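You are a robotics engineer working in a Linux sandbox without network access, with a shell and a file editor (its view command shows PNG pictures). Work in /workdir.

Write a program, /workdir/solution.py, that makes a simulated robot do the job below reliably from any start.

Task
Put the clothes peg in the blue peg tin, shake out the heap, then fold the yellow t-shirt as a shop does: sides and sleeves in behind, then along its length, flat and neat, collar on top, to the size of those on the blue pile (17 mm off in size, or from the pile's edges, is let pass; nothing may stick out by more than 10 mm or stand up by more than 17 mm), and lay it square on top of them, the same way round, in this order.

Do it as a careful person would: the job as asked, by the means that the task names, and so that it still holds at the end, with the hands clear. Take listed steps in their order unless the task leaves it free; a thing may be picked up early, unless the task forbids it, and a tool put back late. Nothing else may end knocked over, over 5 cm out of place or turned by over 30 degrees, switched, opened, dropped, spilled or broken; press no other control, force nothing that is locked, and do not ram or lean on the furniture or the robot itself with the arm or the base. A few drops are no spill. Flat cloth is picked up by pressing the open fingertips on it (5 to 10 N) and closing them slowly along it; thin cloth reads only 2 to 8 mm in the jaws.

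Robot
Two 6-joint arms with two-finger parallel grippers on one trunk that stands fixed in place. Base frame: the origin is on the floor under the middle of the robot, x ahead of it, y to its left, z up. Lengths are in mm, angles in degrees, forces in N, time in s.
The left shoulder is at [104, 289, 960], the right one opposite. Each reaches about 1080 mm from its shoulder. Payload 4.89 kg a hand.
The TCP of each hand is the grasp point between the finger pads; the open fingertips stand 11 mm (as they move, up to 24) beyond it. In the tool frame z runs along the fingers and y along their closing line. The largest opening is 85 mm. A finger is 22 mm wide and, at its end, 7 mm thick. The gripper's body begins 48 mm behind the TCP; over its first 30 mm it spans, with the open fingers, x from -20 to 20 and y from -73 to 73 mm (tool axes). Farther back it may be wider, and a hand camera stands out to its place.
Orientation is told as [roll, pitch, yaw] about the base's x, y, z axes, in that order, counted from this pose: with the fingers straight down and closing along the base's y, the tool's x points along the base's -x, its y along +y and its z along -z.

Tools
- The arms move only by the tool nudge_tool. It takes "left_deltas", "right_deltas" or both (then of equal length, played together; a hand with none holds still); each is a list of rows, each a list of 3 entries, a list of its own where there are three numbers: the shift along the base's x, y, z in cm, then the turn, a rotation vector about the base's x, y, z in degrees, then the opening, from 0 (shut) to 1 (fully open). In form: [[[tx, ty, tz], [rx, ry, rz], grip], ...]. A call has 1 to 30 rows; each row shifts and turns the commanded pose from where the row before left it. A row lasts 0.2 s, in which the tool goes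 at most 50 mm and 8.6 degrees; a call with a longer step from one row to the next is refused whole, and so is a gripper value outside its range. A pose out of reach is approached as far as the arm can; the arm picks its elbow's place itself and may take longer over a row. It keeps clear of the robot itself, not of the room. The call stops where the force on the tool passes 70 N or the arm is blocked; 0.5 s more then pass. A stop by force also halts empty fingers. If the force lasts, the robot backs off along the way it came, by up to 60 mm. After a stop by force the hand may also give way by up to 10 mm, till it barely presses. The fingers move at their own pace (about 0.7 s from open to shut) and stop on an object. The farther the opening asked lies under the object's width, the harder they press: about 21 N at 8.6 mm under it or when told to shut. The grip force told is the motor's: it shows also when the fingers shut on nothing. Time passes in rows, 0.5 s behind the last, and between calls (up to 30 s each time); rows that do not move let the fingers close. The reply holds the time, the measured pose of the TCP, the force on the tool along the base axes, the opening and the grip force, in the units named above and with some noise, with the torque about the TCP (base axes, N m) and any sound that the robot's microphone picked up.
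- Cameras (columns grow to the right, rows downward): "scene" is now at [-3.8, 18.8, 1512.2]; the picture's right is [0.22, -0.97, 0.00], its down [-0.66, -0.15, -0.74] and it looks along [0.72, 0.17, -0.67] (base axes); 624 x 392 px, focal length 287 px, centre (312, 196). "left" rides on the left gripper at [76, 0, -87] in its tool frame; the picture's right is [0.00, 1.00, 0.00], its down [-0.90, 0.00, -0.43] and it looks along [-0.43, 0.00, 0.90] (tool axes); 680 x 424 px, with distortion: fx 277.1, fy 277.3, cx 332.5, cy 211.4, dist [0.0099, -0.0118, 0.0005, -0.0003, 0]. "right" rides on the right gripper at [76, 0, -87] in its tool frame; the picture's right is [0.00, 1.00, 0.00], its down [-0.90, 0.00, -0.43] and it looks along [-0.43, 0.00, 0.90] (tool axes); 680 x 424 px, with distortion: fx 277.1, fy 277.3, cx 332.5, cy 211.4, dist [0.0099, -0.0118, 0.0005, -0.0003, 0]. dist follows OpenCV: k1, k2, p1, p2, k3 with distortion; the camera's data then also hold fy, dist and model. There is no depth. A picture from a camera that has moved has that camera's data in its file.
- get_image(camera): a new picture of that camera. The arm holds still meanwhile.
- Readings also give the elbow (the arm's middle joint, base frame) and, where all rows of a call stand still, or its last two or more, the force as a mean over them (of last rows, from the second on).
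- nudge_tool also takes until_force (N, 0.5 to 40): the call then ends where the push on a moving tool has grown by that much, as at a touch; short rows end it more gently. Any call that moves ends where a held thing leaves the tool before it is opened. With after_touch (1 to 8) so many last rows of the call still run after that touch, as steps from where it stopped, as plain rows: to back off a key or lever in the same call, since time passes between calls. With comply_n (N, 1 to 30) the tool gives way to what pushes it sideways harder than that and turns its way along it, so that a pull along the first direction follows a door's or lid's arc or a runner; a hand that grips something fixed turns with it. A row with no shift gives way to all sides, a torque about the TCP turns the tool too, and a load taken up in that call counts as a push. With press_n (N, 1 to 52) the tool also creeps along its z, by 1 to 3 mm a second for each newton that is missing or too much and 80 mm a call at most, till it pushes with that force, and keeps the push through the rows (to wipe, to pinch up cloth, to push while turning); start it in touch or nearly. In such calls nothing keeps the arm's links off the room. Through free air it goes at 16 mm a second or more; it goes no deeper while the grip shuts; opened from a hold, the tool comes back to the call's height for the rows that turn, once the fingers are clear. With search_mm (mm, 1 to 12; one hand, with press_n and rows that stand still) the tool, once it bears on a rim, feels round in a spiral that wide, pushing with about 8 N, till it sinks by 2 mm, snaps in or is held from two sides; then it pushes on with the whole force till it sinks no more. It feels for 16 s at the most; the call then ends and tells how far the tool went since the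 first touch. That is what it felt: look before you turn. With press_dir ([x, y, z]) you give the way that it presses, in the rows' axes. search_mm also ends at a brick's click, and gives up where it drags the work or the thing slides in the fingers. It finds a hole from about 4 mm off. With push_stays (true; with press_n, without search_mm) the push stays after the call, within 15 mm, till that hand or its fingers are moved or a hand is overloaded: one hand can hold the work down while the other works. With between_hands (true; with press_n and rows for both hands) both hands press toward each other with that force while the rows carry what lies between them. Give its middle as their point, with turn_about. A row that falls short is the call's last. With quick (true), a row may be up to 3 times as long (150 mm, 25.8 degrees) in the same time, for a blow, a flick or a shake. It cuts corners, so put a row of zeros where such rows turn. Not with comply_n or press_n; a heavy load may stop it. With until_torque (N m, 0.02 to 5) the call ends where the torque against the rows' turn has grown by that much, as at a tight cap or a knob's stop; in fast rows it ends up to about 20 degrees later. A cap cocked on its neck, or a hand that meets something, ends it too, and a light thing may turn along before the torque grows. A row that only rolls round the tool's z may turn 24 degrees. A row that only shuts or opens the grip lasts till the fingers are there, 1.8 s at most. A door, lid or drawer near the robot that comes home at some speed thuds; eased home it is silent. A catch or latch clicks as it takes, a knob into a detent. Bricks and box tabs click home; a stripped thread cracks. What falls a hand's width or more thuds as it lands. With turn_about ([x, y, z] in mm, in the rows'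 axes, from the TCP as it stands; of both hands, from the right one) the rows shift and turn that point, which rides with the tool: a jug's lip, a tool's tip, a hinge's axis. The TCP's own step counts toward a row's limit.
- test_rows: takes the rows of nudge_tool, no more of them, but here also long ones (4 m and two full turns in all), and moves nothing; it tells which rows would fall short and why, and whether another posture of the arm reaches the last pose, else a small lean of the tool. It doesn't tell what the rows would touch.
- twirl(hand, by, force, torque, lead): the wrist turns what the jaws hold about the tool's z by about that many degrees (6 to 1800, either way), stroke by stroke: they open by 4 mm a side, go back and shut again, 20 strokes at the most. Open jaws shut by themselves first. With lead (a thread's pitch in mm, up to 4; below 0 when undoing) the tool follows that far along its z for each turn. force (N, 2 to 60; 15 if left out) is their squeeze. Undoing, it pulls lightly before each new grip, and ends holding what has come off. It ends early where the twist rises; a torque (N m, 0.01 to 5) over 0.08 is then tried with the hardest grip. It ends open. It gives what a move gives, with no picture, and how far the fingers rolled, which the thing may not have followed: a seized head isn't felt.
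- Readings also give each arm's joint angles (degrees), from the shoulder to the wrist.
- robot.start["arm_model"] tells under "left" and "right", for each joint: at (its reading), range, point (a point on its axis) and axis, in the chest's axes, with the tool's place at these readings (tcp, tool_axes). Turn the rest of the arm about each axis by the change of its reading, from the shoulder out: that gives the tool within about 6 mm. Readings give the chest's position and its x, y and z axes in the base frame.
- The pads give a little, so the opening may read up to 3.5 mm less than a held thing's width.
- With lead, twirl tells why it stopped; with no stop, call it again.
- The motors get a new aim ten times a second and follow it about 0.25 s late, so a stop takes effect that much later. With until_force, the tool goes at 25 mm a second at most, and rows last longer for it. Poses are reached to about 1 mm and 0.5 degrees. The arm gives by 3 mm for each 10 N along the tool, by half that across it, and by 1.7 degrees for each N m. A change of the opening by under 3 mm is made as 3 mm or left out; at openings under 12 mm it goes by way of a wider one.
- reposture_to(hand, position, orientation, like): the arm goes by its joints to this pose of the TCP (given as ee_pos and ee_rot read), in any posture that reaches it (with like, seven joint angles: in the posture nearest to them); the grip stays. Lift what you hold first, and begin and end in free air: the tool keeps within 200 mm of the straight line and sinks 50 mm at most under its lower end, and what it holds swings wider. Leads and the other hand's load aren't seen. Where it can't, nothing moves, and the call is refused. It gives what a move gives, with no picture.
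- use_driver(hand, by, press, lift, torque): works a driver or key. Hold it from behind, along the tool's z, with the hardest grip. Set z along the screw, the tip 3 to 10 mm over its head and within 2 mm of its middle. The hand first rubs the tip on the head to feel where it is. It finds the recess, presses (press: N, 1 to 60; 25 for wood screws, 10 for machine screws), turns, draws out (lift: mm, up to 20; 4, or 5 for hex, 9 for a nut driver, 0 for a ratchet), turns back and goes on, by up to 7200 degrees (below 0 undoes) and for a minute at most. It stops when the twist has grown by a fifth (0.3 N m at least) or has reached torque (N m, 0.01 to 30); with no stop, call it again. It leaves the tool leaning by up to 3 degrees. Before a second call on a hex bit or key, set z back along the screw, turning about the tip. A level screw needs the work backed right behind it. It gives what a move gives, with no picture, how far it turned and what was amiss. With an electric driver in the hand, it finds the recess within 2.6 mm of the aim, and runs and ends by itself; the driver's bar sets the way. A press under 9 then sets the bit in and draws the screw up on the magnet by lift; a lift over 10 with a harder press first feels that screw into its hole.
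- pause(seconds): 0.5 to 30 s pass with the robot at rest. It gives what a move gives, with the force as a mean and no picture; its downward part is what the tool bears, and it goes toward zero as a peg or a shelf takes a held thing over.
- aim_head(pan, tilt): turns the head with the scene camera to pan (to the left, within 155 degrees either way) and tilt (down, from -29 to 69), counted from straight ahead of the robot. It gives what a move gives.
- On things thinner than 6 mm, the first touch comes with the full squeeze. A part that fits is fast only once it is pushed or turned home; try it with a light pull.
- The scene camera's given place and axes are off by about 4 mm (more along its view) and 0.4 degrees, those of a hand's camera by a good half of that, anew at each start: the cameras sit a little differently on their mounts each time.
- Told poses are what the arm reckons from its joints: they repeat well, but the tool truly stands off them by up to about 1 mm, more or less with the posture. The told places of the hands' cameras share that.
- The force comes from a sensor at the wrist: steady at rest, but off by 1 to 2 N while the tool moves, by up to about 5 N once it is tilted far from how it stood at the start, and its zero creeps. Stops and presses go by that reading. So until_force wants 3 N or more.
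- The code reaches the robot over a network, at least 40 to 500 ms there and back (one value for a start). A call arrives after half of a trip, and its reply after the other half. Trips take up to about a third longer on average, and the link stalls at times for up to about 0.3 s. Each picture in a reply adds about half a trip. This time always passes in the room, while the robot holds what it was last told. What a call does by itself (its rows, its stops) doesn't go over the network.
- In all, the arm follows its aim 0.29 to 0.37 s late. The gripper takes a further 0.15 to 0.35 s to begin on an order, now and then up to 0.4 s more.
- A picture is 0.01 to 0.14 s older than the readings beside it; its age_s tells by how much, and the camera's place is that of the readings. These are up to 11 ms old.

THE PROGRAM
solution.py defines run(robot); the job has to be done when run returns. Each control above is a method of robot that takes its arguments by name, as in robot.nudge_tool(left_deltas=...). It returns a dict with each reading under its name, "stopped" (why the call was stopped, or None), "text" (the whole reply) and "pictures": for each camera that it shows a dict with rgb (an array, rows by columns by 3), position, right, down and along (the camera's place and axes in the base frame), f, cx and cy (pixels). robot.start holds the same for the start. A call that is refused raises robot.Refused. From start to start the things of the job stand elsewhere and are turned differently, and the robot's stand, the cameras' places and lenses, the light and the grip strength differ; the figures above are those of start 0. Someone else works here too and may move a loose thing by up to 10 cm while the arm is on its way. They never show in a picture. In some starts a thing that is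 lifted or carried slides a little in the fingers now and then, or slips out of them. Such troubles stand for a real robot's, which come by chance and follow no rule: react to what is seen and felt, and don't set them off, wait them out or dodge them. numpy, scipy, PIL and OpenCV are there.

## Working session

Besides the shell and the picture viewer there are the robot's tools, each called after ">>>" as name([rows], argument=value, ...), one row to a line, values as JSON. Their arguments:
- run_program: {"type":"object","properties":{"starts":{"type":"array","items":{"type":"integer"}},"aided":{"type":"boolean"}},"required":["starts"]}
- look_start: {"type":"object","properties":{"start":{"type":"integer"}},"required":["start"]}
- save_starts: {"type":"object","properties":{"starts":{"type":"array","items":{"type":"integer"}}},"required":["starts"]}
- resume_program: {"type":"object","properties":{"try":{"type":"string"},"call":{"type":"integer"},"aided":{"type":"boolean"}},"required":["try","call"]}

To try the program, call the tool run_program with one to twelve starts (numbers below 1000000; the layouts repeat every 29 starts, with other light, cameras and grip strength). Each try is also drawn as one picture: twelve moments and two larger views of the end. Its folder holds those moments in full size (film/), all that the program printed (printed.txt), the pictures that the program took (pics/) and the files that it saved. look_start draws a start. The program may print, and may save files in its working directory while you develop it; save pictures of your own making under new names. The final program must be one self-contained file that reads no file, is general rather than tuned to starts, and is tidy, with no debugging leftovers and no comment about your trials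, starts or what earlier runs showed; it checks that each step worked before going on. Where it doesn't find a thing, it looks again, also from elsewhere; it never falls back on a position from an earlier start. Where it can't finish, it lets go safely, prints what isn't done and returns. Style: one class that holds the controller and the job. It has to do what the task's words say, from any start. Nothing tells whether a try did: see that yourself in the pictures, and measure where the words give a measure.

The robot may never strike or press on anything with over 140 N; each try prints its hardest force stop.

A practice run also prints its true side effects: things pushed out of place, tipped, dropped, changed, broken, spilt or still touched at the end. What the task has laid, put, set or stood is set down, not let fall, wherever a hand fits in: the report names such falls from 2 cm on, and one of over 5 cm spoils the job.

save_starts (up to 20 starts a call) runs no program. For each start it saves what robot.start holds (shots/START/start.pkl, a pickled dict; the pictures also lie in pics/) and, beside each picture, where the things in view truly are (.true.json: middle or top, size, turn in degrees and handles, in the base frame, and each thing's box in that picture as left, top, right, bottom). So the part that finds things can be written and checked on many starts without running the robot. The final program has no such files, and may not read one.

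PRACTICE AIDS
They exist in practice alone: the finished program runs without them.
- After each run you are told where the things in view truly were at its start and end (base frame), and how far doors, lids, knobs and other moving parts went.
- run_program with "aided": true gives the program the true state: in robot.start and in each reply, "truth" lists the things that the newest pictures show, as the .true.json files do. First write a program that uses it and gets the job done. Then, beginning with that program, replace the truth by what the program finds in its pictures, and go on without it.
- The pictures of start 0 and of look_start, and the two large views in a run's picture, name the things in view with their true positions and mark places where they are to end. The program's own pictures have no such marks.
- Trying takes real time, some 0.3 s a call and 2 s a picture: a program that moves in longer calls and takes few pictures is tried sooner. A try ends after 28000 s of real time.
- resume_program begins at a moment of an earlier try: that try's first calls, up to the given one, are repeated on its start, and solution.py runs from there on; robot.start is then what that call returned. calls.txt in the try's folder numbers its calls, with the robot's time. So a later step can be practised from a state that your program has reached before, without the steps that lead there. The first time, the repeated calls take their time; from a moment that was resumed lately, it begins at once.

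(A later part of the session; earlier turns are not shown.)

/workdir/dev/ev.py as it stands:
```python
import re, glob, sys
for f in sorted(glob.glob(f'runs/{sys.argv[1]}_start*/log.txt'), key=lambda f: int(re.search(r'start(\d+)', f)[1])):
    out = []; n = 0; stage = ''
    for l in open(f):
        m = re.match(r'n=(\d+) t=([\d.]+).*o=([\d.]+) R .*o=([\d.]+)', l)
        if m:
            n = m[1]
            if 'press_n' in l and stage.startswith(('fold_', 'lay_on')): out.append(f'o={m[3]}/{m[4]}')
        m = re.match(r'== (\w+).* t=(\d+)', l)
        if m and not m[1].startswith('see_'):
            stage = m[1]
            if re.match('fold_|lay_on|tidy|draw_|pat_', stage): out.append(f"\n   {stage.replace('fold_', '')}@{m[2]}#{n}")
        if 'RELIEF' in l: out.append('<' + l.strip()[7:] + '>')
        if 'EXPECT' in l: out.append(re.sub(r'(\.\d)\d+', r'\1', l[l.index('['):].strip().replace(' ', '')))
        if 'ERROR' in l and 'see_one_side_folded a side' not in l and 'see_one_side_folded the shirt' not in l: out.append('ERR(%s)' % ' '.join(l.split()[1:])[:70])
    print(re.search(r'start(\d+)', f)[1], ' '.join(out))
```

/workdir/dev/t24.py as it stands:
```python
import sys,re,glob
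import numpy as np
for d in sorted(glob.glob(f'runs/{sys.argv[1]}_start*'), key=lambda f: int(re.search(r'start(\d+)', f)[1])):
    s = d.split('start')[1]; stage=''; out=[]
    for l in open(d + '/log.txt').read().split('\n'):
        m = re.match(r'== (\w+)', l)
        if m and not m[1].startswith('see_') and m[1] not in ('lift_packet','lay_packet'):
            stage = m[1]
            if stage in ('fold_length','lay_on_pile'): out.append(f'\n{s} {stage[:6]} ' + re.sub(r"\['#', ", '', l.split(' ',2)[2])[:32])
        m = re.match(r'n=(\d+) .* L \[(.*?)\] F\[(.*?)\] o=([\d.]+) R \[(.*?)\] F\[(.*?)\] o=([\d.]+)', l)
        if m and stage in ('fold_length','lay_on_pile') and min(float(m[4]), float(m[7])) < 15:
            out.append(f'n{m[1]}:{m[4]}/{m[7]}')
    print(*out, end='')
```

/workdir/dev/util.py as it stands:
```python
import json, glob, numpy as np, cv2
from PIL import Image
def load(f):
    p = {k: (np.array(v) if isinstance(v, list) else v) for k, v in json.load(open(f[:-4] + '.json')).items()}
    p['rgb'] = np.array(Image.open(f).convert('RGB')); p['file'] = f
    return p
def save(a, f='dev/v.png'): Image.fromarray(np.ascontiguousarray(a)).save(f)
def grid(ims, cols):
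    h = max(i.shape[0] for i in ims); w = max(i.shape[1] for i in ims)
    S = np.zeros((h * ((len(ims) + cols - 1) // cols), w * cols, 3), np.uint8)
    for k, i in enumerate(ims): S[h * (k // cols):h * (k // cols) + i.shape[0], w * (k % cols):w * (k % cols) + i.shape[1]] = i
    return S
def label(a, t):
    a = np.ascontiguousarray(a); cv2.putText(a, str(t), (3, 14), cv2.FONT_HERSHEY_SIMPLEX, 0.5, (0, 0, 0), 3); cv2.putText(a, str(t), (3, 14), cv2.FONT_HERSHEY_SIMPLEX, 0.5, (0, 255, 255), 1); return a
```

>>> run_program(starts=[29,30,33,34,35,36,37,38,40,41,44,52], aided=true)

```text
start 29: the program ran to its end; ended at 461 s after 188 calls; force stops 0; side effects: none; picture: runs/035_start29/film.png
truly, at the start (base frame, mm): clothes peg middle [817.0, 438.0, 745.0], turned -122.0 degrees; peg tin top [920.0, 540.0, 744.0], turned -90.0 degrees; yellow t-shirt middle [807.0, 36.0, 772.0], its own corners (two of the hem, then the upper outer ends) [[886.0, 40.0, 741.0], [814.0, 31.0, 741.0], [758.0, 134.0, 741.0], [862.0, -41.0, 741.0]], the middle of its top edge [723.0, 58.0, 745.0], 21% lying open; folded blue t-shirt middle [825.0, -219.0, 771.0], turned -99.0 degrees; folded blue t-shirt middle [835.0, -223.0, 750.0], turned -101.0 degrees
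truly, at the end (base frame, mm): clothes peg middle [920.0, 539.0, 749.0], turned -90.0 degrees; peg tin top [920.0, 540.0, 744.0], turned -90.0 degrees; yellow t-shirt middle [732.0, 34.0, 746.0], its own corners (two of the hem, then the upper outer ends) [[956.0, 96.0, 758.0], [946.0, 21.0, 746.0], [607.0, 79.0, 750.0], [646.0, 29.0, 766.0]], the middle of its top edge [568.0, 44.0, 697.0], 47% lying open; folded blue t-shirt middle [825.0, -219.0, 771.0], turned -99.0 degrees; folded blue t-shirt middle [835.0, -223.0, 750.0], turned -101.0 degrees
truly, parts that move: pizza box lid flap turns from 90 (shut) to 0 (open) degrees: 0 at the start, 0 to 0 on the way, 0 at the end; pizza box lid turns from 90 (shut) to 0 (open) degrees: 0 at the start, 0 to 0 on the way, 0 at the end; pizza box right lid wing turns from 90 (shut) to 0 (open) degrees: 0 at the start, 0 to 0 on the way, 0 at the end
FAILED fold_length TimeoutError()
t=461 eshhshshshsf

start 30: the program ran to its end; ended at 281 s after 129 calls; force stops 0; side effects: none; picture: runs/035_start30/film.png
truly, at the start (base frame, mm): clothes peg middle [792.0, 417.0, 745.0], turned -99.0 degrees; peg tin top [920.0, 540.0, 744.0], turned -90.0 degrees; yellow t-shirt middle [813.0, 54.0, 772.0], its own corners (two of the hem, then the upper outer ends) [[734.0, 50.0, 741.0], [806.0, 59.0, 741.0], [862.0, -44.0, 741.0], [758.0, 131.0, 741.0]], the middle of its top edge [897.0, 32.0, 745.0], 20% lying open
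truly, at the end (base frame, mm): clothes peg middle [919.0, 540.0, 749.0], turned -90.0 degrees; peg tin top [920.0, 540.0, 744.0], turned -90.0 degrees; yellow t-shirt middle [822.0, -370.0, 793.0], its own corners (two of the hem, then the upper outer ends) [[896.0, -359.0, 796.0], [887.0, -418.0, 789.0], [871.0, -334.0, 802.0], [862.0, -365.0, 788.0]], the middle of its top edge [938.0, -396.0, 783.0], 29% lying open; folded blue t-shirt middle [832.0, -381.0, 771.0], turned -104.0 degrees; folded blue t-shirt middle [841.0, -381.0, 750.0], turned -107.0 degrees
truly, parts that move: pizza box lid flap turns from 90 (shut) to 0 (open) degrees: 0 at the start, 0 to 0 on the way, 0 at the end; pizza box lid turns from 90 (shut) to 0 (open) degrees: 0 at the start, 0 to 0 on the way, 0 at the end; pizza box right lid wing turns from 90 (shut) to 0 (open) degrees: 0 at the start, 0 to 0 on the way, 0 at the end; pizza box left lid wing turns from 90 (shut) to 0 (open) degrees: 0 at the start, 0 to 0 on the way, 0 at the end
Done.
t=281 ehsf

start 33: the program ran to its end; ended at 463 s after 203 calls; force stops 0; side effects: none; picture: runs/035_start33/film.png
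truly, at the start (base frame, mm): clothes peg middle [878.0, 439.0, 745.0], turned -75.0 degrees; peg tin top [920.0, 540.0, 744.0], turned -90.0 degrees; yellow t-shirt middle [813.0, 54.0, 772.0], its own corners (two of the hem, then the upper outer ends) [[734.0, 50.0, 741.0], [806.0, 59.0, 741.0], [862.0, -44.0, 741.0], [758.0, 131.0, 741.0]], the middle of its top edge [897.0, 32.0, 745.0], 20% lying open; folded blue t-shirt middle [768.0, -245.0, 771.0], turned -65.0 degrees; folded blue t-shirt middle [775.0, -239.0, 750.0], turned -67.0 degrees
truly, at the end (base frame, mm): clothes peg middle [921.0, 541.0, 749.0], turned -90.0 degrees; peg tin top [920.0, 540.0, 744.0], turned -90.0 degrees; yellow t-shirt middle [793.0, 158.0, 744.0], its own corners (two of the hem, then the upper outer ends) [[944.0, 384.0, 751.0], [652.0, 379.0, 748.0], [563.0, 69.0, 754.0], [969.0, 69.0, 741.0]], the middle of its top edge [797.0, -32.0, 742.0], 93% lying open; folded blue t-shirt middle [775.0, -239.0, 750.0], turned -67.0 degrees; folded blue t-shirt middle [768.0, -245.0, 771.0], turned -65.0 degrees
truly, parts that move: pizza box lid flap turns from 90 (shut) to 0 (open) degrees: 0 at the start, 0 to 0 on the way, 0 at the end; pizza box lid turns from 90 (shut) to 0 (open) degrees: 0 at the start, 0 to 0 on the way, 0 at the end; pizza box right lid wing turns from 90 (shut) to 0 (open) degrees: 0 at the start, 0 to 0 on the way, 0 at the end; pizza box left lid wing turns from 90 (shut) to 0 (open) degrees: 0 at the start, 0 to 0 on the way, 0 at the end
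FAILED lay_by_shoulders TimeoutError()
t=463 ehshfehshs

start 34: the program ran to its end; ended at 463 s after 185 calls; force stops 0; side effects: cook tee is still touched; picture: runs/035_start34/film.png
truly, at the start (base frame, mm): clothes peg middle [929.0, 383.0, 745.0], turned -76.0 degrees; peg tin top [920.0, 540.0, 744.0], turned -90.0 degrees; yellow t-shirt middle [807.0, 36.0, 772.0], its own corners (two of the hem, then the upper outer ends) [[886.0, 40.0, 741.0], [814.0, 31.0, 741.0], [758.0, 134.0, 741.0], [862.0, -41.0, 741.0]], the middle of its top edge [723.0, 58.0, 745.0], 21% lying open; folded blue t-shirt middle [747.0, -334.0, 771.0], turned -88.0 degrees; folded blue t-shirt middle [757.0, -330.0, 750.0], turned -91.0 degrees
truly, at the end (base frame, mm): clothes peg middle [918.0, 540.0, 749.0], turned -90.0 degrees; peg tin top [920.0, 540.0, 744.0], turned -90.0 degrees; yellow t-shirt middle [795.0, 120.0, 1002.0], its own corners (two of the hem, then the upper outer ends) [[809.0, 338.0, 887.0], [783.0, 324.0, 1096.0], [770.0, 12.0, 1007.0], [808.0, 19.0, 794.0]], the middle of its top edge [810.0, -60.0, 1037.0], 17% lying open
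truly, parts that move: pizza box lid flap turns from 90 (shut) to 0 (open) degrees: 0 at the start, 0 to 0 on the way, 0 at the end; pizza box lid turns from 90 (shut) to 0 (open) degrees: 0 at the start, 0 to 0 on the way, 0 at the end; pizza box right lid wing turns from 90 (shut) to 0 (open) degrees: 0 at the start, 0 to 0 on the way, 0 at the end
FAILED fold_first_side TimeoutError()
t=462 esshfehhf

start 35: the program ran to its end; ended at 356 s after 157 calls; force stops 0; side effects: none; picture: runs/035_start35/film.png
truly, at the start (base frame, mm): clothes peg middle [865.0, 429.0, 745.0], turned -88.0 degrees; peg tin top [920.0, 540.0, 744.0], turned -90.0 degrees; yellow t-shirt middle [810.0, 58.0, 775.0], its own corners (two of the hem, then the upper outer ends) [[817.0, 102.0, 741.0], [837.0, 52.0, 742.0], [820.0, -58.0, 741.0], [752.0, 98.0, 741.0]], the middle of its top edge [809.0, 29.0, 796.0], 18% lying open
truly, at the end (base frame, mm): clothes peg middle [913.0, 540.0, 749.0], turned -90.0 degrees; peg tin top [920.0, 540.0, 744.0], turned -90.0 degrees; yellow t-shirt middle [830.0, -324.0, 796.0], its own corners (two of the hem, then the upper outer ends) [[861.0, -415.0, 766.0], [936.0, -344.0, 783.0], [839.0, -304.0, 783.0], [786.0, -278.0, 783.0]], the middle of its top edge [937.0, -251.0, 783.0], 29% lying open; folded blue t-shirt middle [852.0, -308.0, 771.0], turned -71.0 degrees; folded blue t-shirt middle [861.0, -298.0, 750.0], turned -74.0 degrees
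truly, parts that move: pizza box lid flap turns from 90 (shut) to 0 (open) degrees: 0 at the start, 0 to 0 on the way, 0 at the end; pizza box lid turns from 90 (shut) to 0 (open) degrees: 0 at the start, 0 to 0 on the way, 0 at the end; pizza box right lid wing turns from 90 (shut) to 0 (open) degrees: 0 at the start, 0 to 0 on the way, 0 at the end; pizza box left lid wing turns from 90 (shut) to 0 (open) degrees: 0 at the start, 0 to 0 on the way, 0 at the end
Done.
t=356 eshf

start 36: the program ran to its end; ended at 461 s after 205 calls; force stops 0; side effects: cook tee is still touched; picture: runs/035_start36/film.png
truly, at the start (base frame, mm): clothes peg middle [836.0, 448.0, 745.0], turned -110.0 degrees; peg tin top [920.0, 540.0, 744.0], turned -90.0 degrees; yellow t-shirt middle [810.0, 58.0, 775.0], its own corners (two of the hem, then the upper outer ends) [[817.0, 102.0, 741.0], [837.0, 52.0, 742.0], [820.0, -58.0, 741.0], [752.0, 98.0, 741.0]], the middle of its top edge [809.0, 29.0, 796.0], 18% lying open; folded blue t-shirt middle [789.0, -245.0, 771.0], turned -115.0 degrees
truly, at the end (base frame, mm): clothes peg middle [919.0, 544.0, 749.0], turned -90.0 degrees; peg tin top [920.0, 540.0, 744.0], turned -90.0 degrees; yellow t-shirt middle [831.0, 30.0, 753.0], its own corners (two of the hem, then the upper outer ends) [[916.0, 63.0, 749.0], [912.0, -21.0, 746.0], [861.0, 76.0, 752.0], [850.0, 42.0, 754.0]], the middle of its top edge [950.0, 48.0, 742.0], 27% lying open; folded blue t-shirt middle [798.0, -240.0, 750.0], turned -117.0 degrees; folded blue t-shirt middle [789.0, -245.0, 771.0], turned -115.0 degrees; blue peg tin middle [920.0, 540.0, 755.0], turned -90.0 degrees; red napkin middle [1131.0, 476.0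, 758.0], its own corners [[1149.0, 469.0, 748.0], [1183.0, 395.0, 750.0], [1109.0, 361.0, 741.0], [1029.0, 578.0, 741.0]], 33% lying open
truly, parts that move: pizza box lid flap turns from 90 (shut) to 0 (open) degrees: 0 at the start, 0 to 0 on the way, 0 at the end; pizza box lid turns from 90 (shut) to 0 (open) degrees: 0 at the start, 0 to 0 on the way, 0 at the end; pizza box right lid wing turns from 90 (shut) to 0 (open) degrees: 0 at the start, 0 to 0 on the way, 0 at the end
FAILED lay_on_pile TimeoutError()
t=461 eshfehhesf

start 37: the program ran to its end; ended at 463 s after 170 calls; force stops 0; side effects: cook tee is still touched; picture: runs/035_start37/film.png
truly, at the start (base frame, mm): clothes peg middle [900.0, 415.0, 745.0], turned -106.0 degrees; peg tin top [920.0, 540.0, 744.0], turned -90.0 degrees; yellow t-shirt middle [807.0, 36.0, 772.0], its own corners (two of the hem, then the upper outer ends) [[886.0, 40.0, 741.0], [814.0, 31.0, 741.0], [758.0, 134.0, 741.0], [862.0, -41.0, 741.0]], the middle of its top edge [723.0, 58.0, 745.0], 21% lying open
truly, at the end (base frame, mm): clothes peg middle [917.0, 537.0, 749.0], turned -90.0 degrees; peg tin top [920.0, 540.0, 744.0], turned -90.0 degrees; yellow t-shirt middle [749.0, 57.0, 1091.0], its own corners (two of the hem, then the upper outer ends) [[868.0, 277.0, 1192.0], [818.0, 125.0, 962.0], [708.0, -67.0, 966.0], [800.0, 59.0, 1018.0]], the middle of its top edge [665.0, -33.0, 1057.0], 18% lying open
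truly, parts that move: pizza box lid flap turns from 90 (shut) to 0 (open) degrees: 0 at the start, 0 to 0 on the way, 0 at the end; pizza box lid turns from 90 (shut) to 0 (open) degrees: 0 at the start, 0 to 0 on the way, 0 at the end; pizza box right lid wing turns from 90 (shut) to 0 (open) degrees: 0 at the start, 0 to 0 on the way, 0 at the end
FAILED lay_by_hem TimeoutError()
t=462 eshsfehh

start 38: the program ran to its end; ended at 462 s after 173 calls; force stops 0; side effects: none; picture: runs/035_start38/film.png
truly, at the start (base frame, mm): clothes peg middle [881.0, 438.0, 745.0], turned -82.0 degrees; peg tin top [920.0, 540.0, 744.0], turned -90.0 degrees; yellow t-shirt middle [807.0, 36.0, 772.0], its own corners (two of the hem, then the upper outer ends) [[886.0, 40.0, 741.0], [814.0, 31.0, 741.0], [758.0, 134.0, 741.0], [862.0, -41.0, 741.0]], the middle of its top edge [723.0, 58.0, 745.0], 21% lying open; folded blue t-shirt middle [737.0, -240.0, 771.0], turned -88.0 degrees; folded blue t-shirt middle [747.0, -235.0, 750.0], turned -91.0 degrees
truly, at the end (base frame, mm): clothes peg middle [919.0, 541.0, 749.0], turned -90.0 degrees; peg tin top [920.0, 540.0, 744.0], turned -90.0 degrees; yellow t-shirt middle [733.0, -240.0, 794.0], its own corners (two of the hem, then the upper outer ends) [[813.0, -208.0, 792.0], [810.0, -260.0, 788.0], [777.0, -191.0, 795.0], [767.0, -226.0, 788.0]], the middle of its top edge [851.0, -220.0, 782.0], 29% lying open; folded blue t-shirt middle [737.0, -240.0, 771.0], turned -88.0 degrees; folded blue t-shirt middle [747.0, -235.0, 750.0], turned -91.0 degrees
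truly, parts that move: pizza box lid flap turns from 90 (shut) to 0 (open) degrees: 0 at the start, 0 to 0 on the way, 0 at the end; pizza box lid turns from 90 (shut) to 0 (open) degrees: 0 at the start, 0 to 0 on the way, 0 at the end; pizza box right lid wing turns from 90 (shut) to 0 (open) degrees: 0 at the start, 0 to 0 on the way, 0 at the end; pizza box left lid wing turns from 90 (shut) to 0 (open) degrees: 0 at the start, 0 to 0 on the way, 0 at the end
FAILED tidy_up TimeoutError()
t=462 eshshshsf

start 40: the program ran to its end; ended at 465 s after 180 calls; force stops 0; side effects: none; picture: runs/035_start40/film.png
truly, at the start (base frame, mm): clothes peg middle [787.0, 456.0, 745.0], turned -67.0 degrees; peg tin top [920.0, 540.0, 744.0], turned -90.0 degrees; yellow t-shirt middle [810.0, 32.0, 775.0], its own corners (two of the hem, then the upper outer ends) [[803.0, -12.0, 741.0], [783.0, 38.0, 742.0], [800.0, 148.0, 741.0], [868.0, -8.0, 741.0]], the middle of its top edge [811.0, 62.0, 796.0], 18% lying open; blue peg tin middle [920.0, 540.0, 755.0], turned -90.0 degrees; folded blue t-shirt middle [758.0, -248.0, 771.0], turned -85.0 degrees; red fry carton middle [860.0, 740.0, 752.0], turned -90.0 degrees
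truly, at the end (base frame, mm): clothes peg middle [918.0, 539.0, 749.0], turned -90.0 degrees; peg tin top [920.0, 540.0, 744.0], turned -90.0 degrees; yellow t-shirt middle [819.0, 21.0, 755.0], its own corners (two of the hem, then the upper outer ends) [[918.0, 59.0, 756.0], [884.0, -11.0, 745.0], [856.0, 68.0, 762.0], [775.0, 35.0, 755.0]], the middle of its top edge [936.0, 50.0, 754.0], 26% lying open; folded blue t-shirt middle [758.0, -248.0, 771.0], turned -85.0 degrees; folded blue t-shirt middle [770.0, -240.0, 750.0], turned -87.0 degrees
truly, parts that move: pizza box lid flap turns from 90 (shut) to 0 (open) degrees: 0 at the start, 0 to 0 on the way, 0 at the end; pizza box lid turns from 90 (shut) to 0 (open) degrees: 0 at the start, 0 to 0 on the way, 0 at the end; pizza box right lid wing turns from 90 (shut) to 0 (open) degrees: 0 at the start, 0 to 0 on the way, 0 at the end
FAILED lay_on_pile TimeoutError()
t=463 ehhehhsf

start 41: the program ran to its end; ended at 464 s after 215 calls; force stops 0; side effects: cook tee is still touched; picture: runs/035_start41/film.png
truly, at the start (base frame, mm): clothes peg middle [834.0, 451.0, 745.0], turned -114.0 degrees; peg tin top [920.0, 540.0, 744.0], turned -90.0 degrees; yellow t-shirt middle [810.0, 59.0, 775.0], its own corners (two of the hem, then the upper outer ends) [[817.0, 102.0, 741.0], [837.0, 52.0, 742.0], [820.0, -57.0, 741.0], [752.0, 98.0, 741.0]], the middle of its top edge [809.0, 29.0, 796.0], 18% lying open
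truly, at the end (base frame, mm): clothes peg middle [918.0, 533.0, 749.0], turned -90.0 degrees; peg tin top [920.0, 540.0, 744.0], turned -90.0 degrees; yellow t-shirt middle [787.0, 182.0, 746.0], its own corners (two of the hem, then the upper outer ends) [[930.0, 385.0, 743.0], [650.0, 396.0, 742.0], [595.0, 106.0, 743.0], [1002.0, 81.0, 747.0]], the middle of its top edge [790.0, -12.0, 751.0], 87% lying open; blue peg tin middle [920.0, 540.0, 755.0], turned -90.0 degrees; red napkin middle [1131.0, 476.0, 758.0], its own corners [[1148.0, 469.0, 748.0], [1183.0, 396.0, 750.0], [1109.0, 361.0, 741.0], [1029.0, 578.0, 741.0]], 33% lying open; red fry carton middle [860.0, 740.0, 752.0], turned -90.0 degrees; green fry carton middle [1020.0, 740.0, 752.0], turned -90.0 degrees
truly, parts that move: pizza box lid flap turns from 90 (shut) to 0 (open) degrees: 0 at the start, 0 to 0 on the way, 0 at the end; pizza box lid turns from 90 (shut) to 0 (open) degrees: 0 at the start, 0 to 0 on the way, 0 at the end; pizza box right lid wing turns from 90 (shut) to 0 (open) degrees: 0 at the start, 0 to 0 on the way, 0 at the end
FAILED lay_by_hem TimeoutError()
t=463 ehshfehshh

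start 44: the program ran to its end; ended at 464 s after 181 calls; force stops 0; side effects: cook tee is still touched; picture: runs/035_start44/film.png
truly, at the start (base frame, mm): clothes peg middle [824.0, 456.0, 745.0], turned -116.0 degrees; peg tin top [920.0, 540.0, 744.0], turned -90.0 degrees; yellow t-shirt middle [810.0, 32.0, 775.0], its own corners (two of the hem, then the upper outer ends) [[803.0, -12.0, 741.0], [783.0, 38.0, 742.0], [800.0, 148.0, 741.0], [868.0, -8.0, 741.0]], the middle of its top edge [811.0, 62.0, 796.0], 18% lying open
truly, at the end (base frame, mm): clothes peg middle [919.0, 539.0, 749.0], turned -90.0 degrees; peg tin top [920.0, 540.0, 744.0], turned -90.0 degrees; yellow t-shirt middle [791.0, 155.0, 744.0], its own corners (two of the hem, then the upper outer ends) [[948.0, 380.0, 741.0], [656.0, 379.0, 742.0], [597.0, 84.0, 744.0], [1020.0, 57.0, 750.0]], the middle of its top edge [785.0, -35.0, 742.0], 93% lying open; blue peg tin middle [920.0, 540.0, 755.0], turned -90.0 degrees; red napkin middle [1131.0, 476.0, 758.0], its own corners [[1149.0, 469.0, 748.0], [1183.0, 395.0, 750.0], [1109.0, 361.0, 741.0], [1029.0, 578.0, 741.0]], 33% lying open; red fry carton middle [860.0, 740.0, 752.0], turned -90.0 degrees; green fry carton middle [1020.0, 740.0, 752.0], turned -90.0 degrees
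truly, parts that move: pizza box lid flap turns from 90 (shut) to 0 (open) degrees: 0 at the start, 0 to 0 on the way, 0 at the end; pizza box lid turns from 90 (shut) to 0 (open) degrees: 0 at the start, 0 to 0 on the way, 0 at the end; pizza box right lid wing turns from 90 (shut) to 0 (open) degrees: 0 at the start, 0 to 0 on the way, 0 at the end
FAILED lay_by_hem TimeoutError()
t=463 ehhsehhshsh

start 52: the program ran to its end; ended at 463 s after 236 calls; force stops 0; side effects: cook tee is still touched; picture: runs/035_start52/film.png
truly, at the start (base frame, mm): clothes peg middle [912.0, 443.0, 745.0], turned -115.0 degrees; peg tin top [920.0, 540.0, 744.0], turned -90.0 degrees; yellow t-shirt middle [810.0, 32.0, 775.0], its own corners (two of the hem, then the upper outer ends) [[803.0, -12.0, 741.0], [783.0, 38.0, 742.0], [800.0, 148.0, 741.0], [868.0, -8.0, 741.0]], the middle of its top edge [811.0, 62.0, 796.0], 18% lying open; folded blue t-shirt middle [797.0, -256.0, 771.0], turned -107.0 degrees; folded blue t-shirt middle [807.0, -255.0, 750.0], turned -109.0 degrees
truly, at the end (base frame, mm): clothes peg middle [918.0, 541.0, 749.0], turned -90.0 degrees; peg tin top [920.0, 540.0, 744.0], turned -90.0 degrees; yellow t-shirt middle [732.0, 70.0, 1225.0], its own corners (two of the hem, then the upper outer ends) [[759.0, 129.0, 1161.0], [636.0, 41.0, 1012.0], [756.0, 42.0, 1018.0], [755.0, 105.0, 1409.0]], the middle of its top edge [779.0, 112.0, 1250.0], 15% lying open; folded blue t-shirt middle [797.0, -256.0, 771.0], turned -107.0 degrees; folded blue t-shirt middle [807.0, -255.0, 750.0], turned -109.0 degrees
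truly, parts that move: pizza box lid flap turns from 90 (shut) to 0 (open) degrees: 0 at the start, 0 to 0 on the way, 0 at the end; pizza box lid turns from 90 (shut) to 0 (open) degrees: 0 at the start, 0 to 0 on the way, 0 at the end; pizza box right lid wing turns from 90 (shut) to 0 (open) degrees: 0 at the start, 0 to 0 on the way, 0 at the end
FAILED shake_out TimeoutError()
t=462 eshheshfe
```

```bash
cd /workdir && python dev/ev.py 035 2>&1 | cut -c1-260 | head -150
```

```text
29 
   first_side@404#165 o=3.5/3.5 [5.0,(-2.5,6.0)] [(149.5,153.5),247.8] 
   second_side@438#178 o=3.2/2.8 [14.0,(-8.0,-1.0),(-7.0,-1.5)] 
   length@455#185
30 
   first_side@136#64 o=6.8/7.2 [7.0,(-2.5,0.5)] [(162.0,165.0),245.8] 
   second_side@173#78 o=3.6/2.9 [7.5,(-5.5,-0.5),(-4.0,1.0)] 
   length@190#85 [-2.0,8.4] [2.2,2.4,-11.5] 
   lay_on_pile@220#98 o=5.2/6.5 
   tidy_up@244#110 [-2.0,7.2] [4.8,2.4,-11.1] <med 26 rise 12 sure 0.57> 
   pat_down@253#116 [0.0,5.8] [2.6,2.5,-9.9] <med 24 rise 9 sure 0.59> [8.7] [9.0]
33 
   first_side@171#77 o=3.2/4.0 [6.5,(-2.0,3.5)] [(149.5,154.0),245.7] 
   second_side@204#90 o=3.2/3.2 [10.0,(-5.5,-1.5),(-5.5,-2.5)] 
   length@222#97 [-4.0,-1.0] [3.9,1.7,-9.8] 
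   lay_on_pile@251#110 o=4.4/6.0 
   tidy_up@269#119 [-3.5,-3.5] [7.8,5.6,-7.3] 
   draw_square@275#121 [0.5,-2.6] [12.2,3.6,-1.2] ERR(see_packet the folded shirt is not neat) ERR(tidy_up the folded shirt is not neat)
34 
   first_side@198#83 o=8.5/4.8 [9.5,(-6.0,2.5)] [(156.5,160.0),252.4] 
   second_side@237#97 o=3.3/1.9 [9.5,(-2.0,5.0),(-0.5,6.0)] 
   length@254#104 [7.5,6.3] [0.4,0.3,-3.5] 
   lay_on_pile@287#117 o=3.7/4.4 
   tidy_up@310#127 [15.0,0.6] [2.4,11.7,-6.6] ERR(see_packet the folded shirt is not neat) ERR(tidy_up the folded shirt is not neat) 
   first_side@448#180 o=3.7/4.4
35 
   first_side@149#70 o=6.5/3.1 [10.5,(-2.5,2.5)] [(164.0,168.0),242.9] 
   second_side@186#84 o=3.1/2.9 [15.5,(-6.0,-0.5),(-5.5,1.0)] 
   length@203#91 [0.0,1.3] [2.1,4.1,-7.6] 
   lay_on_pile@235#104 o=4.3/6.0 
   tidy_up@258#114 [4.0,-1.9] [7.0,2.5,-9.6] 
   draw_square@264#116 [12.0,-4.8] [4.9,5.5,6.4] <med 28 rise 24 sure 0.53> 
   pat_down@280#126 [13.0,1.0] [4.6,2.6,5.1] <med 26 rise 18 sure 0.56> 
   pat_down@301#135 [15.0,1.3] [3.2,2.0,5.1] <med 26 rise 15 sure 0.57> 
   pat_down@324#144 [14.5,1.8] [4.1,3.6,3.6] <med 26 rise 12 sure 0.58> [9.6] [12.0]
36 
   first_side@135#64 o=4.0/4.0 [11.5,(-5.0,2.0)] [(142.5,150.0),228.7] 
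   second_side@171#78 o=2.0/4.4 [21.0,(-6.0,6.0),(-5.0,4.5)] ERR(see_strip a side is not folded straight) 
   first_side@382#168 o=4.4/3.2 [11.5,(-2.0,0.5)] [(162.5,170.5),243.0] 
   second_side@416#182 o=3.2/2.9 [13.0,(-5.0,1.0),(-3.0,3.5)] 
   length@430#189 [1.5,1.4] [5.6,-1.4,-8.7] 
   lay_on_pile@458#202
37 
   first_side@207#78 o=5.9/3.7 [6.0,(-1.5,2.5)] [(170.5,172.5),256.5] 
   second_side@246#91 o=6.7/3.3 [11.0,(-5.5,-1.0),(-7.5,2.0)] 
   length@270#98 [-4.5,2.3] [1.5,1.0,-11.2] 
   lay_on_pile@305#111 o=1.9/5.5 
   tidy_up@330#121 [18.0,7.1] ERR(see_packet the folded shirt is off in size) ERR(tidy_up the folded shirt is off in size)
38 
   first_side@349#130 o=4.5/3.2 [9.0,(-4.5,1.5)] [(154.0,157.0),247.5] 
   second_side@384#143 o=2.8/2.5 [8.5,(-6.0,2.0),(-4.0,1.5)] 
   length@401#150 [-4.5,7.3] [5.1,-1.0,-4.2] 
   lay_on_pile@437#163 o=4.8/6.0 
   tidy_up@458#172
40 
   first_side@366#144 o=8.2/4.4 [14.5,(-9.0,2.0)] [(159.0,164.0),250.4] 
   second_side@407#158 o=3.7/3.1 [14.0,(-15.0,-1.0),(-6.5,1.5)] 
   length@426#165 [-8.5,3.3] [1.4,1.2,-1.4] 
   lay_on_pile@463#178
41 
   first_side@186#95 o=6.1/4.1 [4.5,(-2.0,0.0)] [(148.5,154.5),237.5] 
   second_side@218#108 o=2.9/3.2 [12.0,(-7.5,0.5),(-6.0,1.5)] 
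   length@232#115 [-0.5,-4.5] [7.4,4.0,-23.5] 
   lay_on_pile@260#128 o=4.1/6.4 
   tidy_up@277#137 [0.0,-9.7] [4.1,14.1,-9.1] ERR(see_packet the folded shirt is not neat) ERR(tidy_up the folded shirt is not neat)
44 ERR(lay_by_shoulders something slipped out of the fingers)
52 ERR(lay_by_hem the cloth is out of reach) ERR(lay_by_hem the cloth is out of reach) 
   first_side@319#171 o=4.3/3.2 [9.0,(-2.5,4.5)] [(137.5,148.5),242.2] 
   second_side@353#185 o=4.1/2.7 [16.0,(-7.0,0.5),(-6.5,0.0)] 
   length@372#192 [-2.0,5.2] [19.1,3.7,-11.4] ERR(see_packet the folded shirt is not neat)
```

```bash
cd /workdir && cat dev/seq.py; python dev/seq.py 035 2>&1 | cut -c1-400 | head -120
```

```text
import re,glob,sys,numpy as np
for f in sorted(glob.glob(f'runs/{sys.argv[1]}_start*/log.txt'),key=lambda f:int(re.search(r'start(\d+)',f)[1])):
    out=[]; t=0
    for l in open(f):
        m=re.match(r'n=(\d+) t=([\d.]+)',l)
        if m: n,t=m[1],float(m[2])
        if l.startswith('== ') and not re.search('peg|find_pile|let_go',l): out.append('| %s@%d'%(l.split()[1].replace('lay_by_','').replace('shake_out','SO'),t))
        if 'ERROR' in l: out.append('ERR(%s)'%' '.join(l.split()[2:])[:42])
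        m=re.match(r'n=(\d+) .*rows=\[(\d+)\] \[\] stop=\w+ L (\[.*?\]) F\[.*?\] o=([\d.]+) R (\[.*?\]) F\[.*?\] o=([\d.]+)',l)
        if m and float(m[4])<12 and float(m[6])<12: out.append('L%d'%(np.linalg.norm(np.subtract(eval(m[3]),eval(m[5])))))
    print(re.search(r'start(\d+)',f)[1],' '.join(out)[:520])
29 | SO@29 L465 | shoulders@71 | hem@103 | hem@135 | shoulders@171 | hem@203 | shoulders@239 | hem@271 | shoulders@305 | hem@336 | shoulders@370 | fold_first_side@404 | see_one_side_folded@435 | see_strip@435 | fold_second_side@438 | see_strip@452 | fold_length@455
30 | SO@27 L418 | hem@71 | shoulders@104 | fold_first_side@136 | see_one_side_folded@170 | see_strip@170 | fold_second_side@173 | see_strip@186 | fold_length@190 | see_packet@218 | lay_on_pile@220 | tidy_up@244 | see_packet@248 | pat_down@253 | see_packet@271
33 | SO@28 L434 | hem@72 | shoulders@106 | hem@140 | fold_first_side@171 | see_one_side_folded@201 | see_strip@201 | fold_second_side@204 | see_strip@220 | fold_length@222 | see_packet@249 | lay_on_pile@251 | tidy_up@269 | see_packet@272 | draw_square@275 | see_packet@282 ERR(the folded shirt is not neat) ERR(the folded shirt is not neat) | SO@292 L449 | hem@340 | shoulders@376 | hem@405 | shoulde
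34 | SO@41 L459 | shoulders@85 | shoulders@123 | hem@157 | fold_first_side@198 | see_one_side_folded@234 | see_strip@234 | fold_second_side@237 | see_strip@251 | fold_length@254 | see_packet@284 | lay_on_pile@287 | tidy_up@310 | see_packet@313 ERR(the folded shirt is not neat) ERR(the folded shirt is not neat) | SO@326 L434 | hem@370 | hem@412 | fold_first_side@448
35 | SO@36 L458 | shoulders@84 | hem@114 | fold_first_side@149 | see_one_side_folded@183 | see_strip@183 | fold_second_side@186 | see_strip@199 | fold_length@203 | see_packet@232 | lay_on_pile@235 | tidy_up@258 | see_packet@262 | draw_square@264 | see_packet@274 | pat_down@280 | see_packet@295 | pat_down@301 | see_packet@317 | pat_down@324 | see_packet@344
36 | SO@26 L482 | shoulders@73 | hem@103 | fold_first_side@135 | see_one_side_folded@169 | see_strip@169 | fold_second_side@171 | see_strip@186 ERR(a side is not folded straight) | SO@193 L451 | hem@240 | hem@272 | SO@303 L450 | shoulders@350 | fold_first_side@382 | see_one_side_folded@413 | see_strip@413 | fold_second_side@416 | see_strip@427 | fold_length@430 | see_packet@456 | lay_on_pile@458
37 | SO@38 L441 | shoulders@88 | hem@129 | shoulders@171 | fold_first_side@207 | see_one_side_folded@242 | see_strip@242 | fold_second_side@246 | see_strip@267 | fold_length@270 | see_packet@302 | lay_on_pile@305 | tidy_up@330 | see_packet@334 ERR(the folded shirt is off in size) ERR(the folded shirt is off in size) | SO@349 L433 | hem@400 | hem@439
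38 | SO@35 L441 | shoulders@84 | hem@124 | shoulders@168 | hem@205 | shoulders@244 | hem@275 | shoulders@312 | fold_first_side@349 | see_one_side_folded@381 | see_strip@381 | fold_second_side@384 | see_strip@398 | fold_length@401 | see_packet@433 | lay_on_pile@437 | tidy_up@458 | see_packet@462
40 | SO@37 L297 L355 L380 | hem@132 | hem@170 | SO@207 L454 | hem@255 | hem@293 | shoulders@332 | fold_first_side@366 | see_one_side_folded@404 | see_strip@404 | fold_second_side@407 | see_strip@423 | fold_length@426 | see_packet@460 | lay_on_pile@463
41 | SO@50 L451 | hem@89 | shoulders@125 | hem@158 | fold_first_side@186 | see_one_side_folded@216 | see_strip@216 | fold_second_side@218 | see_strip@229 | fold_length@232 | see_packet@258 | lay_on_pile@260 | tidy_up@277 | see_packet@280 ERR(the folded shirt is not neat) ERR(the folded shirt is not neat) | SO@288 L430 | hem@331 | shoulders@367 | hem@397 | hem@433
44 | SO@32 L303 L364 L406 | hem@120 | hem@164 | shoulders@203 ERR(something slipped out of the fingers) | SO@230 L444 | hem@275 | hem@313 | shoulders@348 | hem@382 | shoulders@423 | hem@458
52 | SO@51 L309 L340 L327 L230 L406 | shoulders@160 | hem@193 ERR(the cloth is out of reach) | hem@195 ERR(the cloth is out of reach) | SO@198 L383 L412 | shoulders@255 | hem@282 | fold_first_side@319 | see_one_side_folded@350 | see_strip@350 | fold_second_side@353 | see_strip@369 | fold_length@372 | see_packet@399 ERR(the folded shirt is not neat) | SO@406 L326 L351
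```

```bash
cd /workdir && cat dev/pk.py | head -30; python dev/pk.py 035 'find_pile|tidy_up|draw_square|pat_down' 1.3 7 | tail -3
```

```text
# packets on the table and on the pile, with truth
import sys,re; sys.path.insert(0,'/workdir')
exec(open('dev/util.py').read()); exec(open('dev/src.py').read())
rows=[]
for d in sorted(glob.glob(f'runs/{sys.argv[1]}_start*'), key=lambda f: int(re.search(r'start(\d+)', f)[1])):
    log = open(d + '/log.txt').read()
    truths = [(int(m[1]), eval(m[2])) for m in re.finditer(r"TRUTH (\d+) \{.*?\} (\{.*\})", log)]
    for f in sorted(glob.glob(d + '/look_*.npz')):
        z=np.load(f); st = str(z['stage']); n = int(f[-7:-4])
        if not re.search(sys.argv[2], st) or n < 30: continue
        c = GRID[z['cloth']].mean(0); i, j = ((c - ORIGIN) / 2).astype(int)
        im=z['im'].astype(np.float32); im=np.clip(im*min(2.2,200/np.median(im[z['cloth']][:,0])),0,255).astype(np.uint8)
        im = np.pad(im, ((80, 80), (80, 80), (0, 0)))[i + 5:i + 165, j + 5:j + 155][::-1, ::-1]
        t = [x for k, x in truths if k <= n]
        top = t[-1]['top_z'] - (782 if c[1] < -120 else 740) if t else 0
        rows.append(label(cv2.resize(im, None, fx=float(sys.argv[3]), fy=float(sys.argv[3]), interpolation=cv2.INTER_CUBIC), f"{d.split('start')[1]} {n} {st[:4]} top {top:.0f}"))
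save(grid(rows,int(sys.argv[4])))
```

View /workdir/dev/v.png

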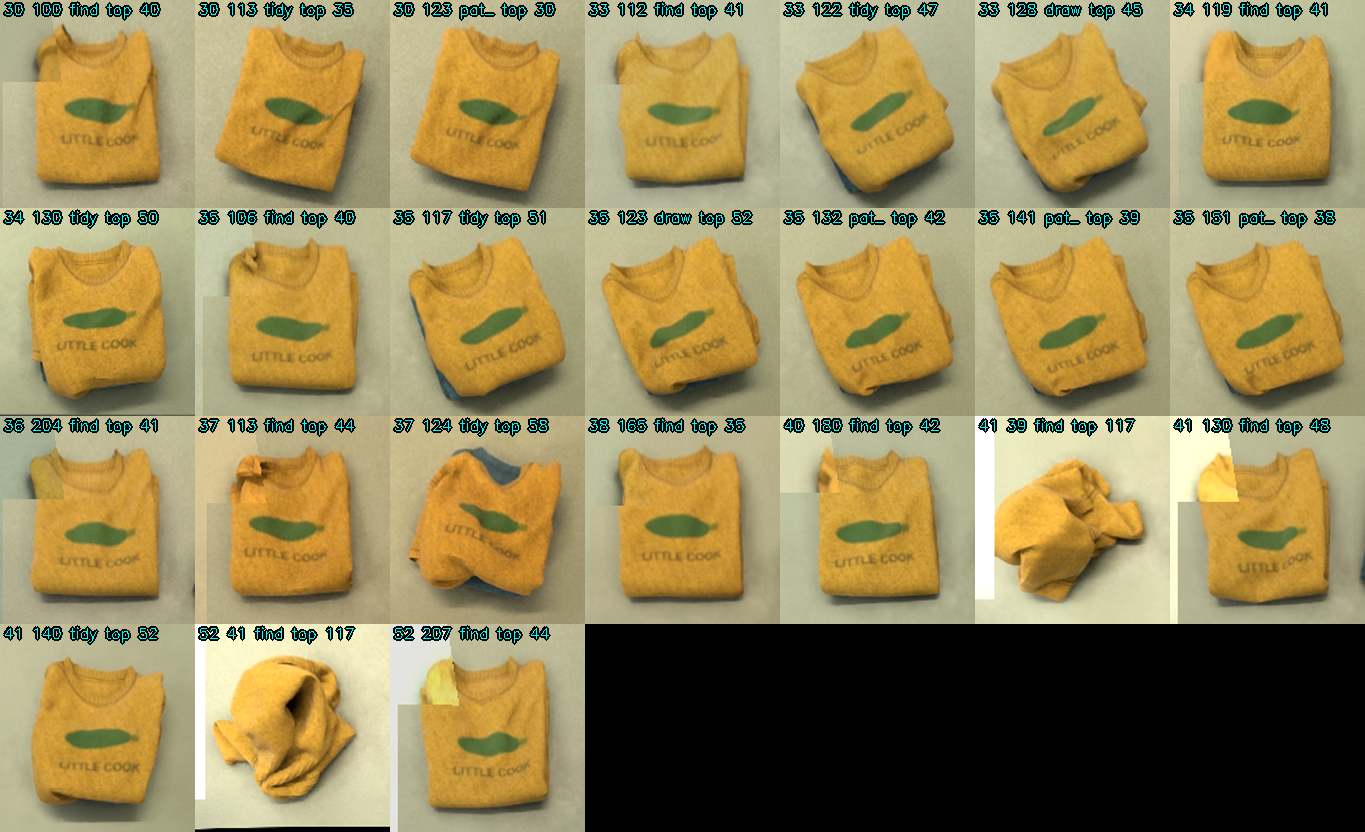

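```bash
cd /workdir && cat dev/looks.py | head -30; cat dev/stg.py | head -20; python dev/t24.py 032 2>&1 | cut -c1-200 | head -30
```

```text
import sys,re; sys.path.insert(0,'/workdir')
exec(open('dev/util.py').read())
run=sys.argv[1]; starts=sys.argv[2].split(','); first=int(sys.argv[3]) if len(sys.argv)>3 else 1; sc=float(sys.argv[4]) if len(sys.argv)>4 else .8; cols=int(sys.argv[5]) if len(sys.argv)>5 else 7
rows=[]
for s in starts:
    last=None
    for f in sorted(glob.glob(f'runs/{run}_start{s}/look_*.npz'))[first:]:
        z=np.load(f); im=z['im'].astype(np.float32); im=np.clip(im*min(2.2,200/np.median(im[z['cloth']][:,0])),0,255).astype(np.uint8); im[~z['cloth']]//=2
        same=last is not None and (last^z['cloth']).sum()<150; last=z['cloth']
        if same: continue
        im=cv2.resize(im[20:310,240:580][::-1,::-1],None,fx=sc,fy=sc,interpolation=cv2.INTER_AREA)
        rows.append(label(im,f"{s} {f[-7:-4]} {str(z['stage']).replace('lay_by_','').replace('fold_','')[:8]}"))
save(grid(rows,cols))
import sys,re; sys.path.insert(0,'/workdir')
exec(open('dev/util.py').read())
# python dev/stg.py RUN stage-regex scale cols x0 x1 y0 y1
run, pat, sc, cols = sys.argv[1], sys.argv[2], float(sys.argv[3]), int(sys.argv[4]); x0, x1, y0, y1 = map(int, sys.argv[5:9])
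rows=[]
for f in sorted(glob.glob(f'runs/{run}_start*/look_*.npz'), key=lambda f: (int(re.search(r'start(\d+)', f)[1]), f)):
    z=np.load(f)
    if not re.search(pat, str(z['stage'])): continue
    im=z['im'].astype(np.float32); im=np.clip(im*min(2.2,200/np.median(im[z['cloth']][:,0])),0,255).astype(np.uint8)
    im=cv2.resize(im[(x0-500)//2:(x1-500)//2,(y0+640)//2:(y1+640)//2][::-1,::-1],None,fx=sc,fy=sc,interpolation=cv2.INTER_CUBIC if sc > 1 else cv2.INTER_AREA)
    rows.append(label(im, re.search(r'start(\d+)', f)[1] + ' ' + f[-7:-4]))
save(grid(rows,cols))

1 fold_l [552.3, 21.6, 181.5]] {} t=223 n105:2.0/1.7 n107:2.0/1.7 
1 lay_on [925.2, 24.6, -0.3], 228.54] {}  n116:4.8/5.6 n118:4.8/5.6 n119:4.5/5.3 n121:25.5/5.3 n122:25.5/5.3 
1 fold_l [542.1, 31.6, 180.8]] {} t=647 n274:1.7/2.8 n276:1.7/2.5 
1 lay_on [909.4, 23.7, 1.8], 226.58] {} t n285:4.8/3.9 n287:4.5/3.9 n288:4.5/3.9 n290:25.5/3.9
3 fold_l [548.8, 32.3, 181.2]] {} t=214 n91:3.2/3.6 n93:3.2/3.2 
3 lay_on [932.2, 40.1, -0.5], 230.43] {}  n102:3.6/6.4 n104:3.6/6.4 n105:3.2/6.0 n106:3.2/6.0 
3 fold_l [556.3, 36.7, 179.8]] {} t=511 n209:2.4/3.2 n211:2.4/3.2 
3 lay_on [935.6, 33.3, -0.9], 229.98] {}  n220:5.6/7.6 n222:5.6/6.8 n223:5.2/6.4 n224:5.2/6.8
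10 fold_l [545.0, 25.9, 181.7]] {} t=263 n115:1.6/2.9 n117:0.0/2.9 
10 fold_l [537.3, 24.0, 180.3]] {} t=419 n182:3.5/3.2 n184:3.5/2.9 
10 lay_on [911.6, 17.5, -1.2], 228.66] {}  n193:4.5/4.0 n195:4.5/4.0 n196:4.0/4.0
15 fold_l [561.3, 22.7, 180.4]] {} t=519 n214:2.0/2.0 n216:2.0/2.0 
15 lay_on [935.0, 18.1, -4.2], 221.16] {}  n225:4.8/2.8 n227:4.8/2.8 n228:4.8/2.8 n230:25.6/2.8 n231:25.6/2.8
17 fold_l [557.3, 33.5, 179.4]] {} t=201 n90:2.3/2.3 n92:2.3/2.3 
17 lay_on [943.9, 30.6, -1.1], 226.45] {}  n101:6.5/5.6 n103:5.6/5.2 n104:5.6/5.2
18 fold_l [537.6, 32.4, 181.9]] {} t=474 n196:2.0/2.4 n198:2.0/2.4 
18 lay_on [918.3, 37.0, -0.7], 226.39] {}  n207:5.2/4.4 n209:5.2/4.4 n210:5.2/4.4
19 fold_l [550.5, 19.8, 180.4]] {} t=274 n115:1.6/2.4 n117:1.6/1.9 
19 lay_on [928.1, -4.4, -5.1], 219.44] {}  n126:4.5/2.4 n128:4.5/2.4 n129:4.5/2.4 
19 fold_l [561.3, 23.8, 180.6]] {} t=579 n235:1.9/1.6 n237:1.9/1.3 
19 lay_on [945.5, 28.6, -1.2], 231.99] {}  n246:6.4/4.5 n248:6.4/4.5 n249:6.4/4.5 n250:6.4/4.5
20 fold_l [549.9, 31.3, 182.2]] {} t=204 n92:0.0/2.9 
20 fold_l [549.6, 31.5, 182.2]] {} t=226 n101:0.0/2.3 
20 fold_l [549.4, 31.3, 182.2]] {} t=249 n110:0.0/2.3 
20 fold_l [546.1, 30.4, 181.7]] {} t=515 n211:0.0/2.9 
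20 fold_l [545.1, 29.3, 181.9]] {} t=539 n220:0.0/2.9 
20 fold_l [546.1, 29.0, 182.1]] {} t=561 n229:0.0/3.2
22 fold_l [553.4, 29.6, 181.1]] {} t=297 n128:2.0/3.6 n130:2.0/3.2 
22 lay_on [936.3, 40.3, 3.8], 232.1] {} t= n139:8.0/5.2 n141:6.4/5.2 n142:6.4/4.8 n143:6.4/4.8
```

```bash
cd /workdir && python dev/looks.py 035 29,38,40,44 1 0.62 8
```

```text
(no output)
```

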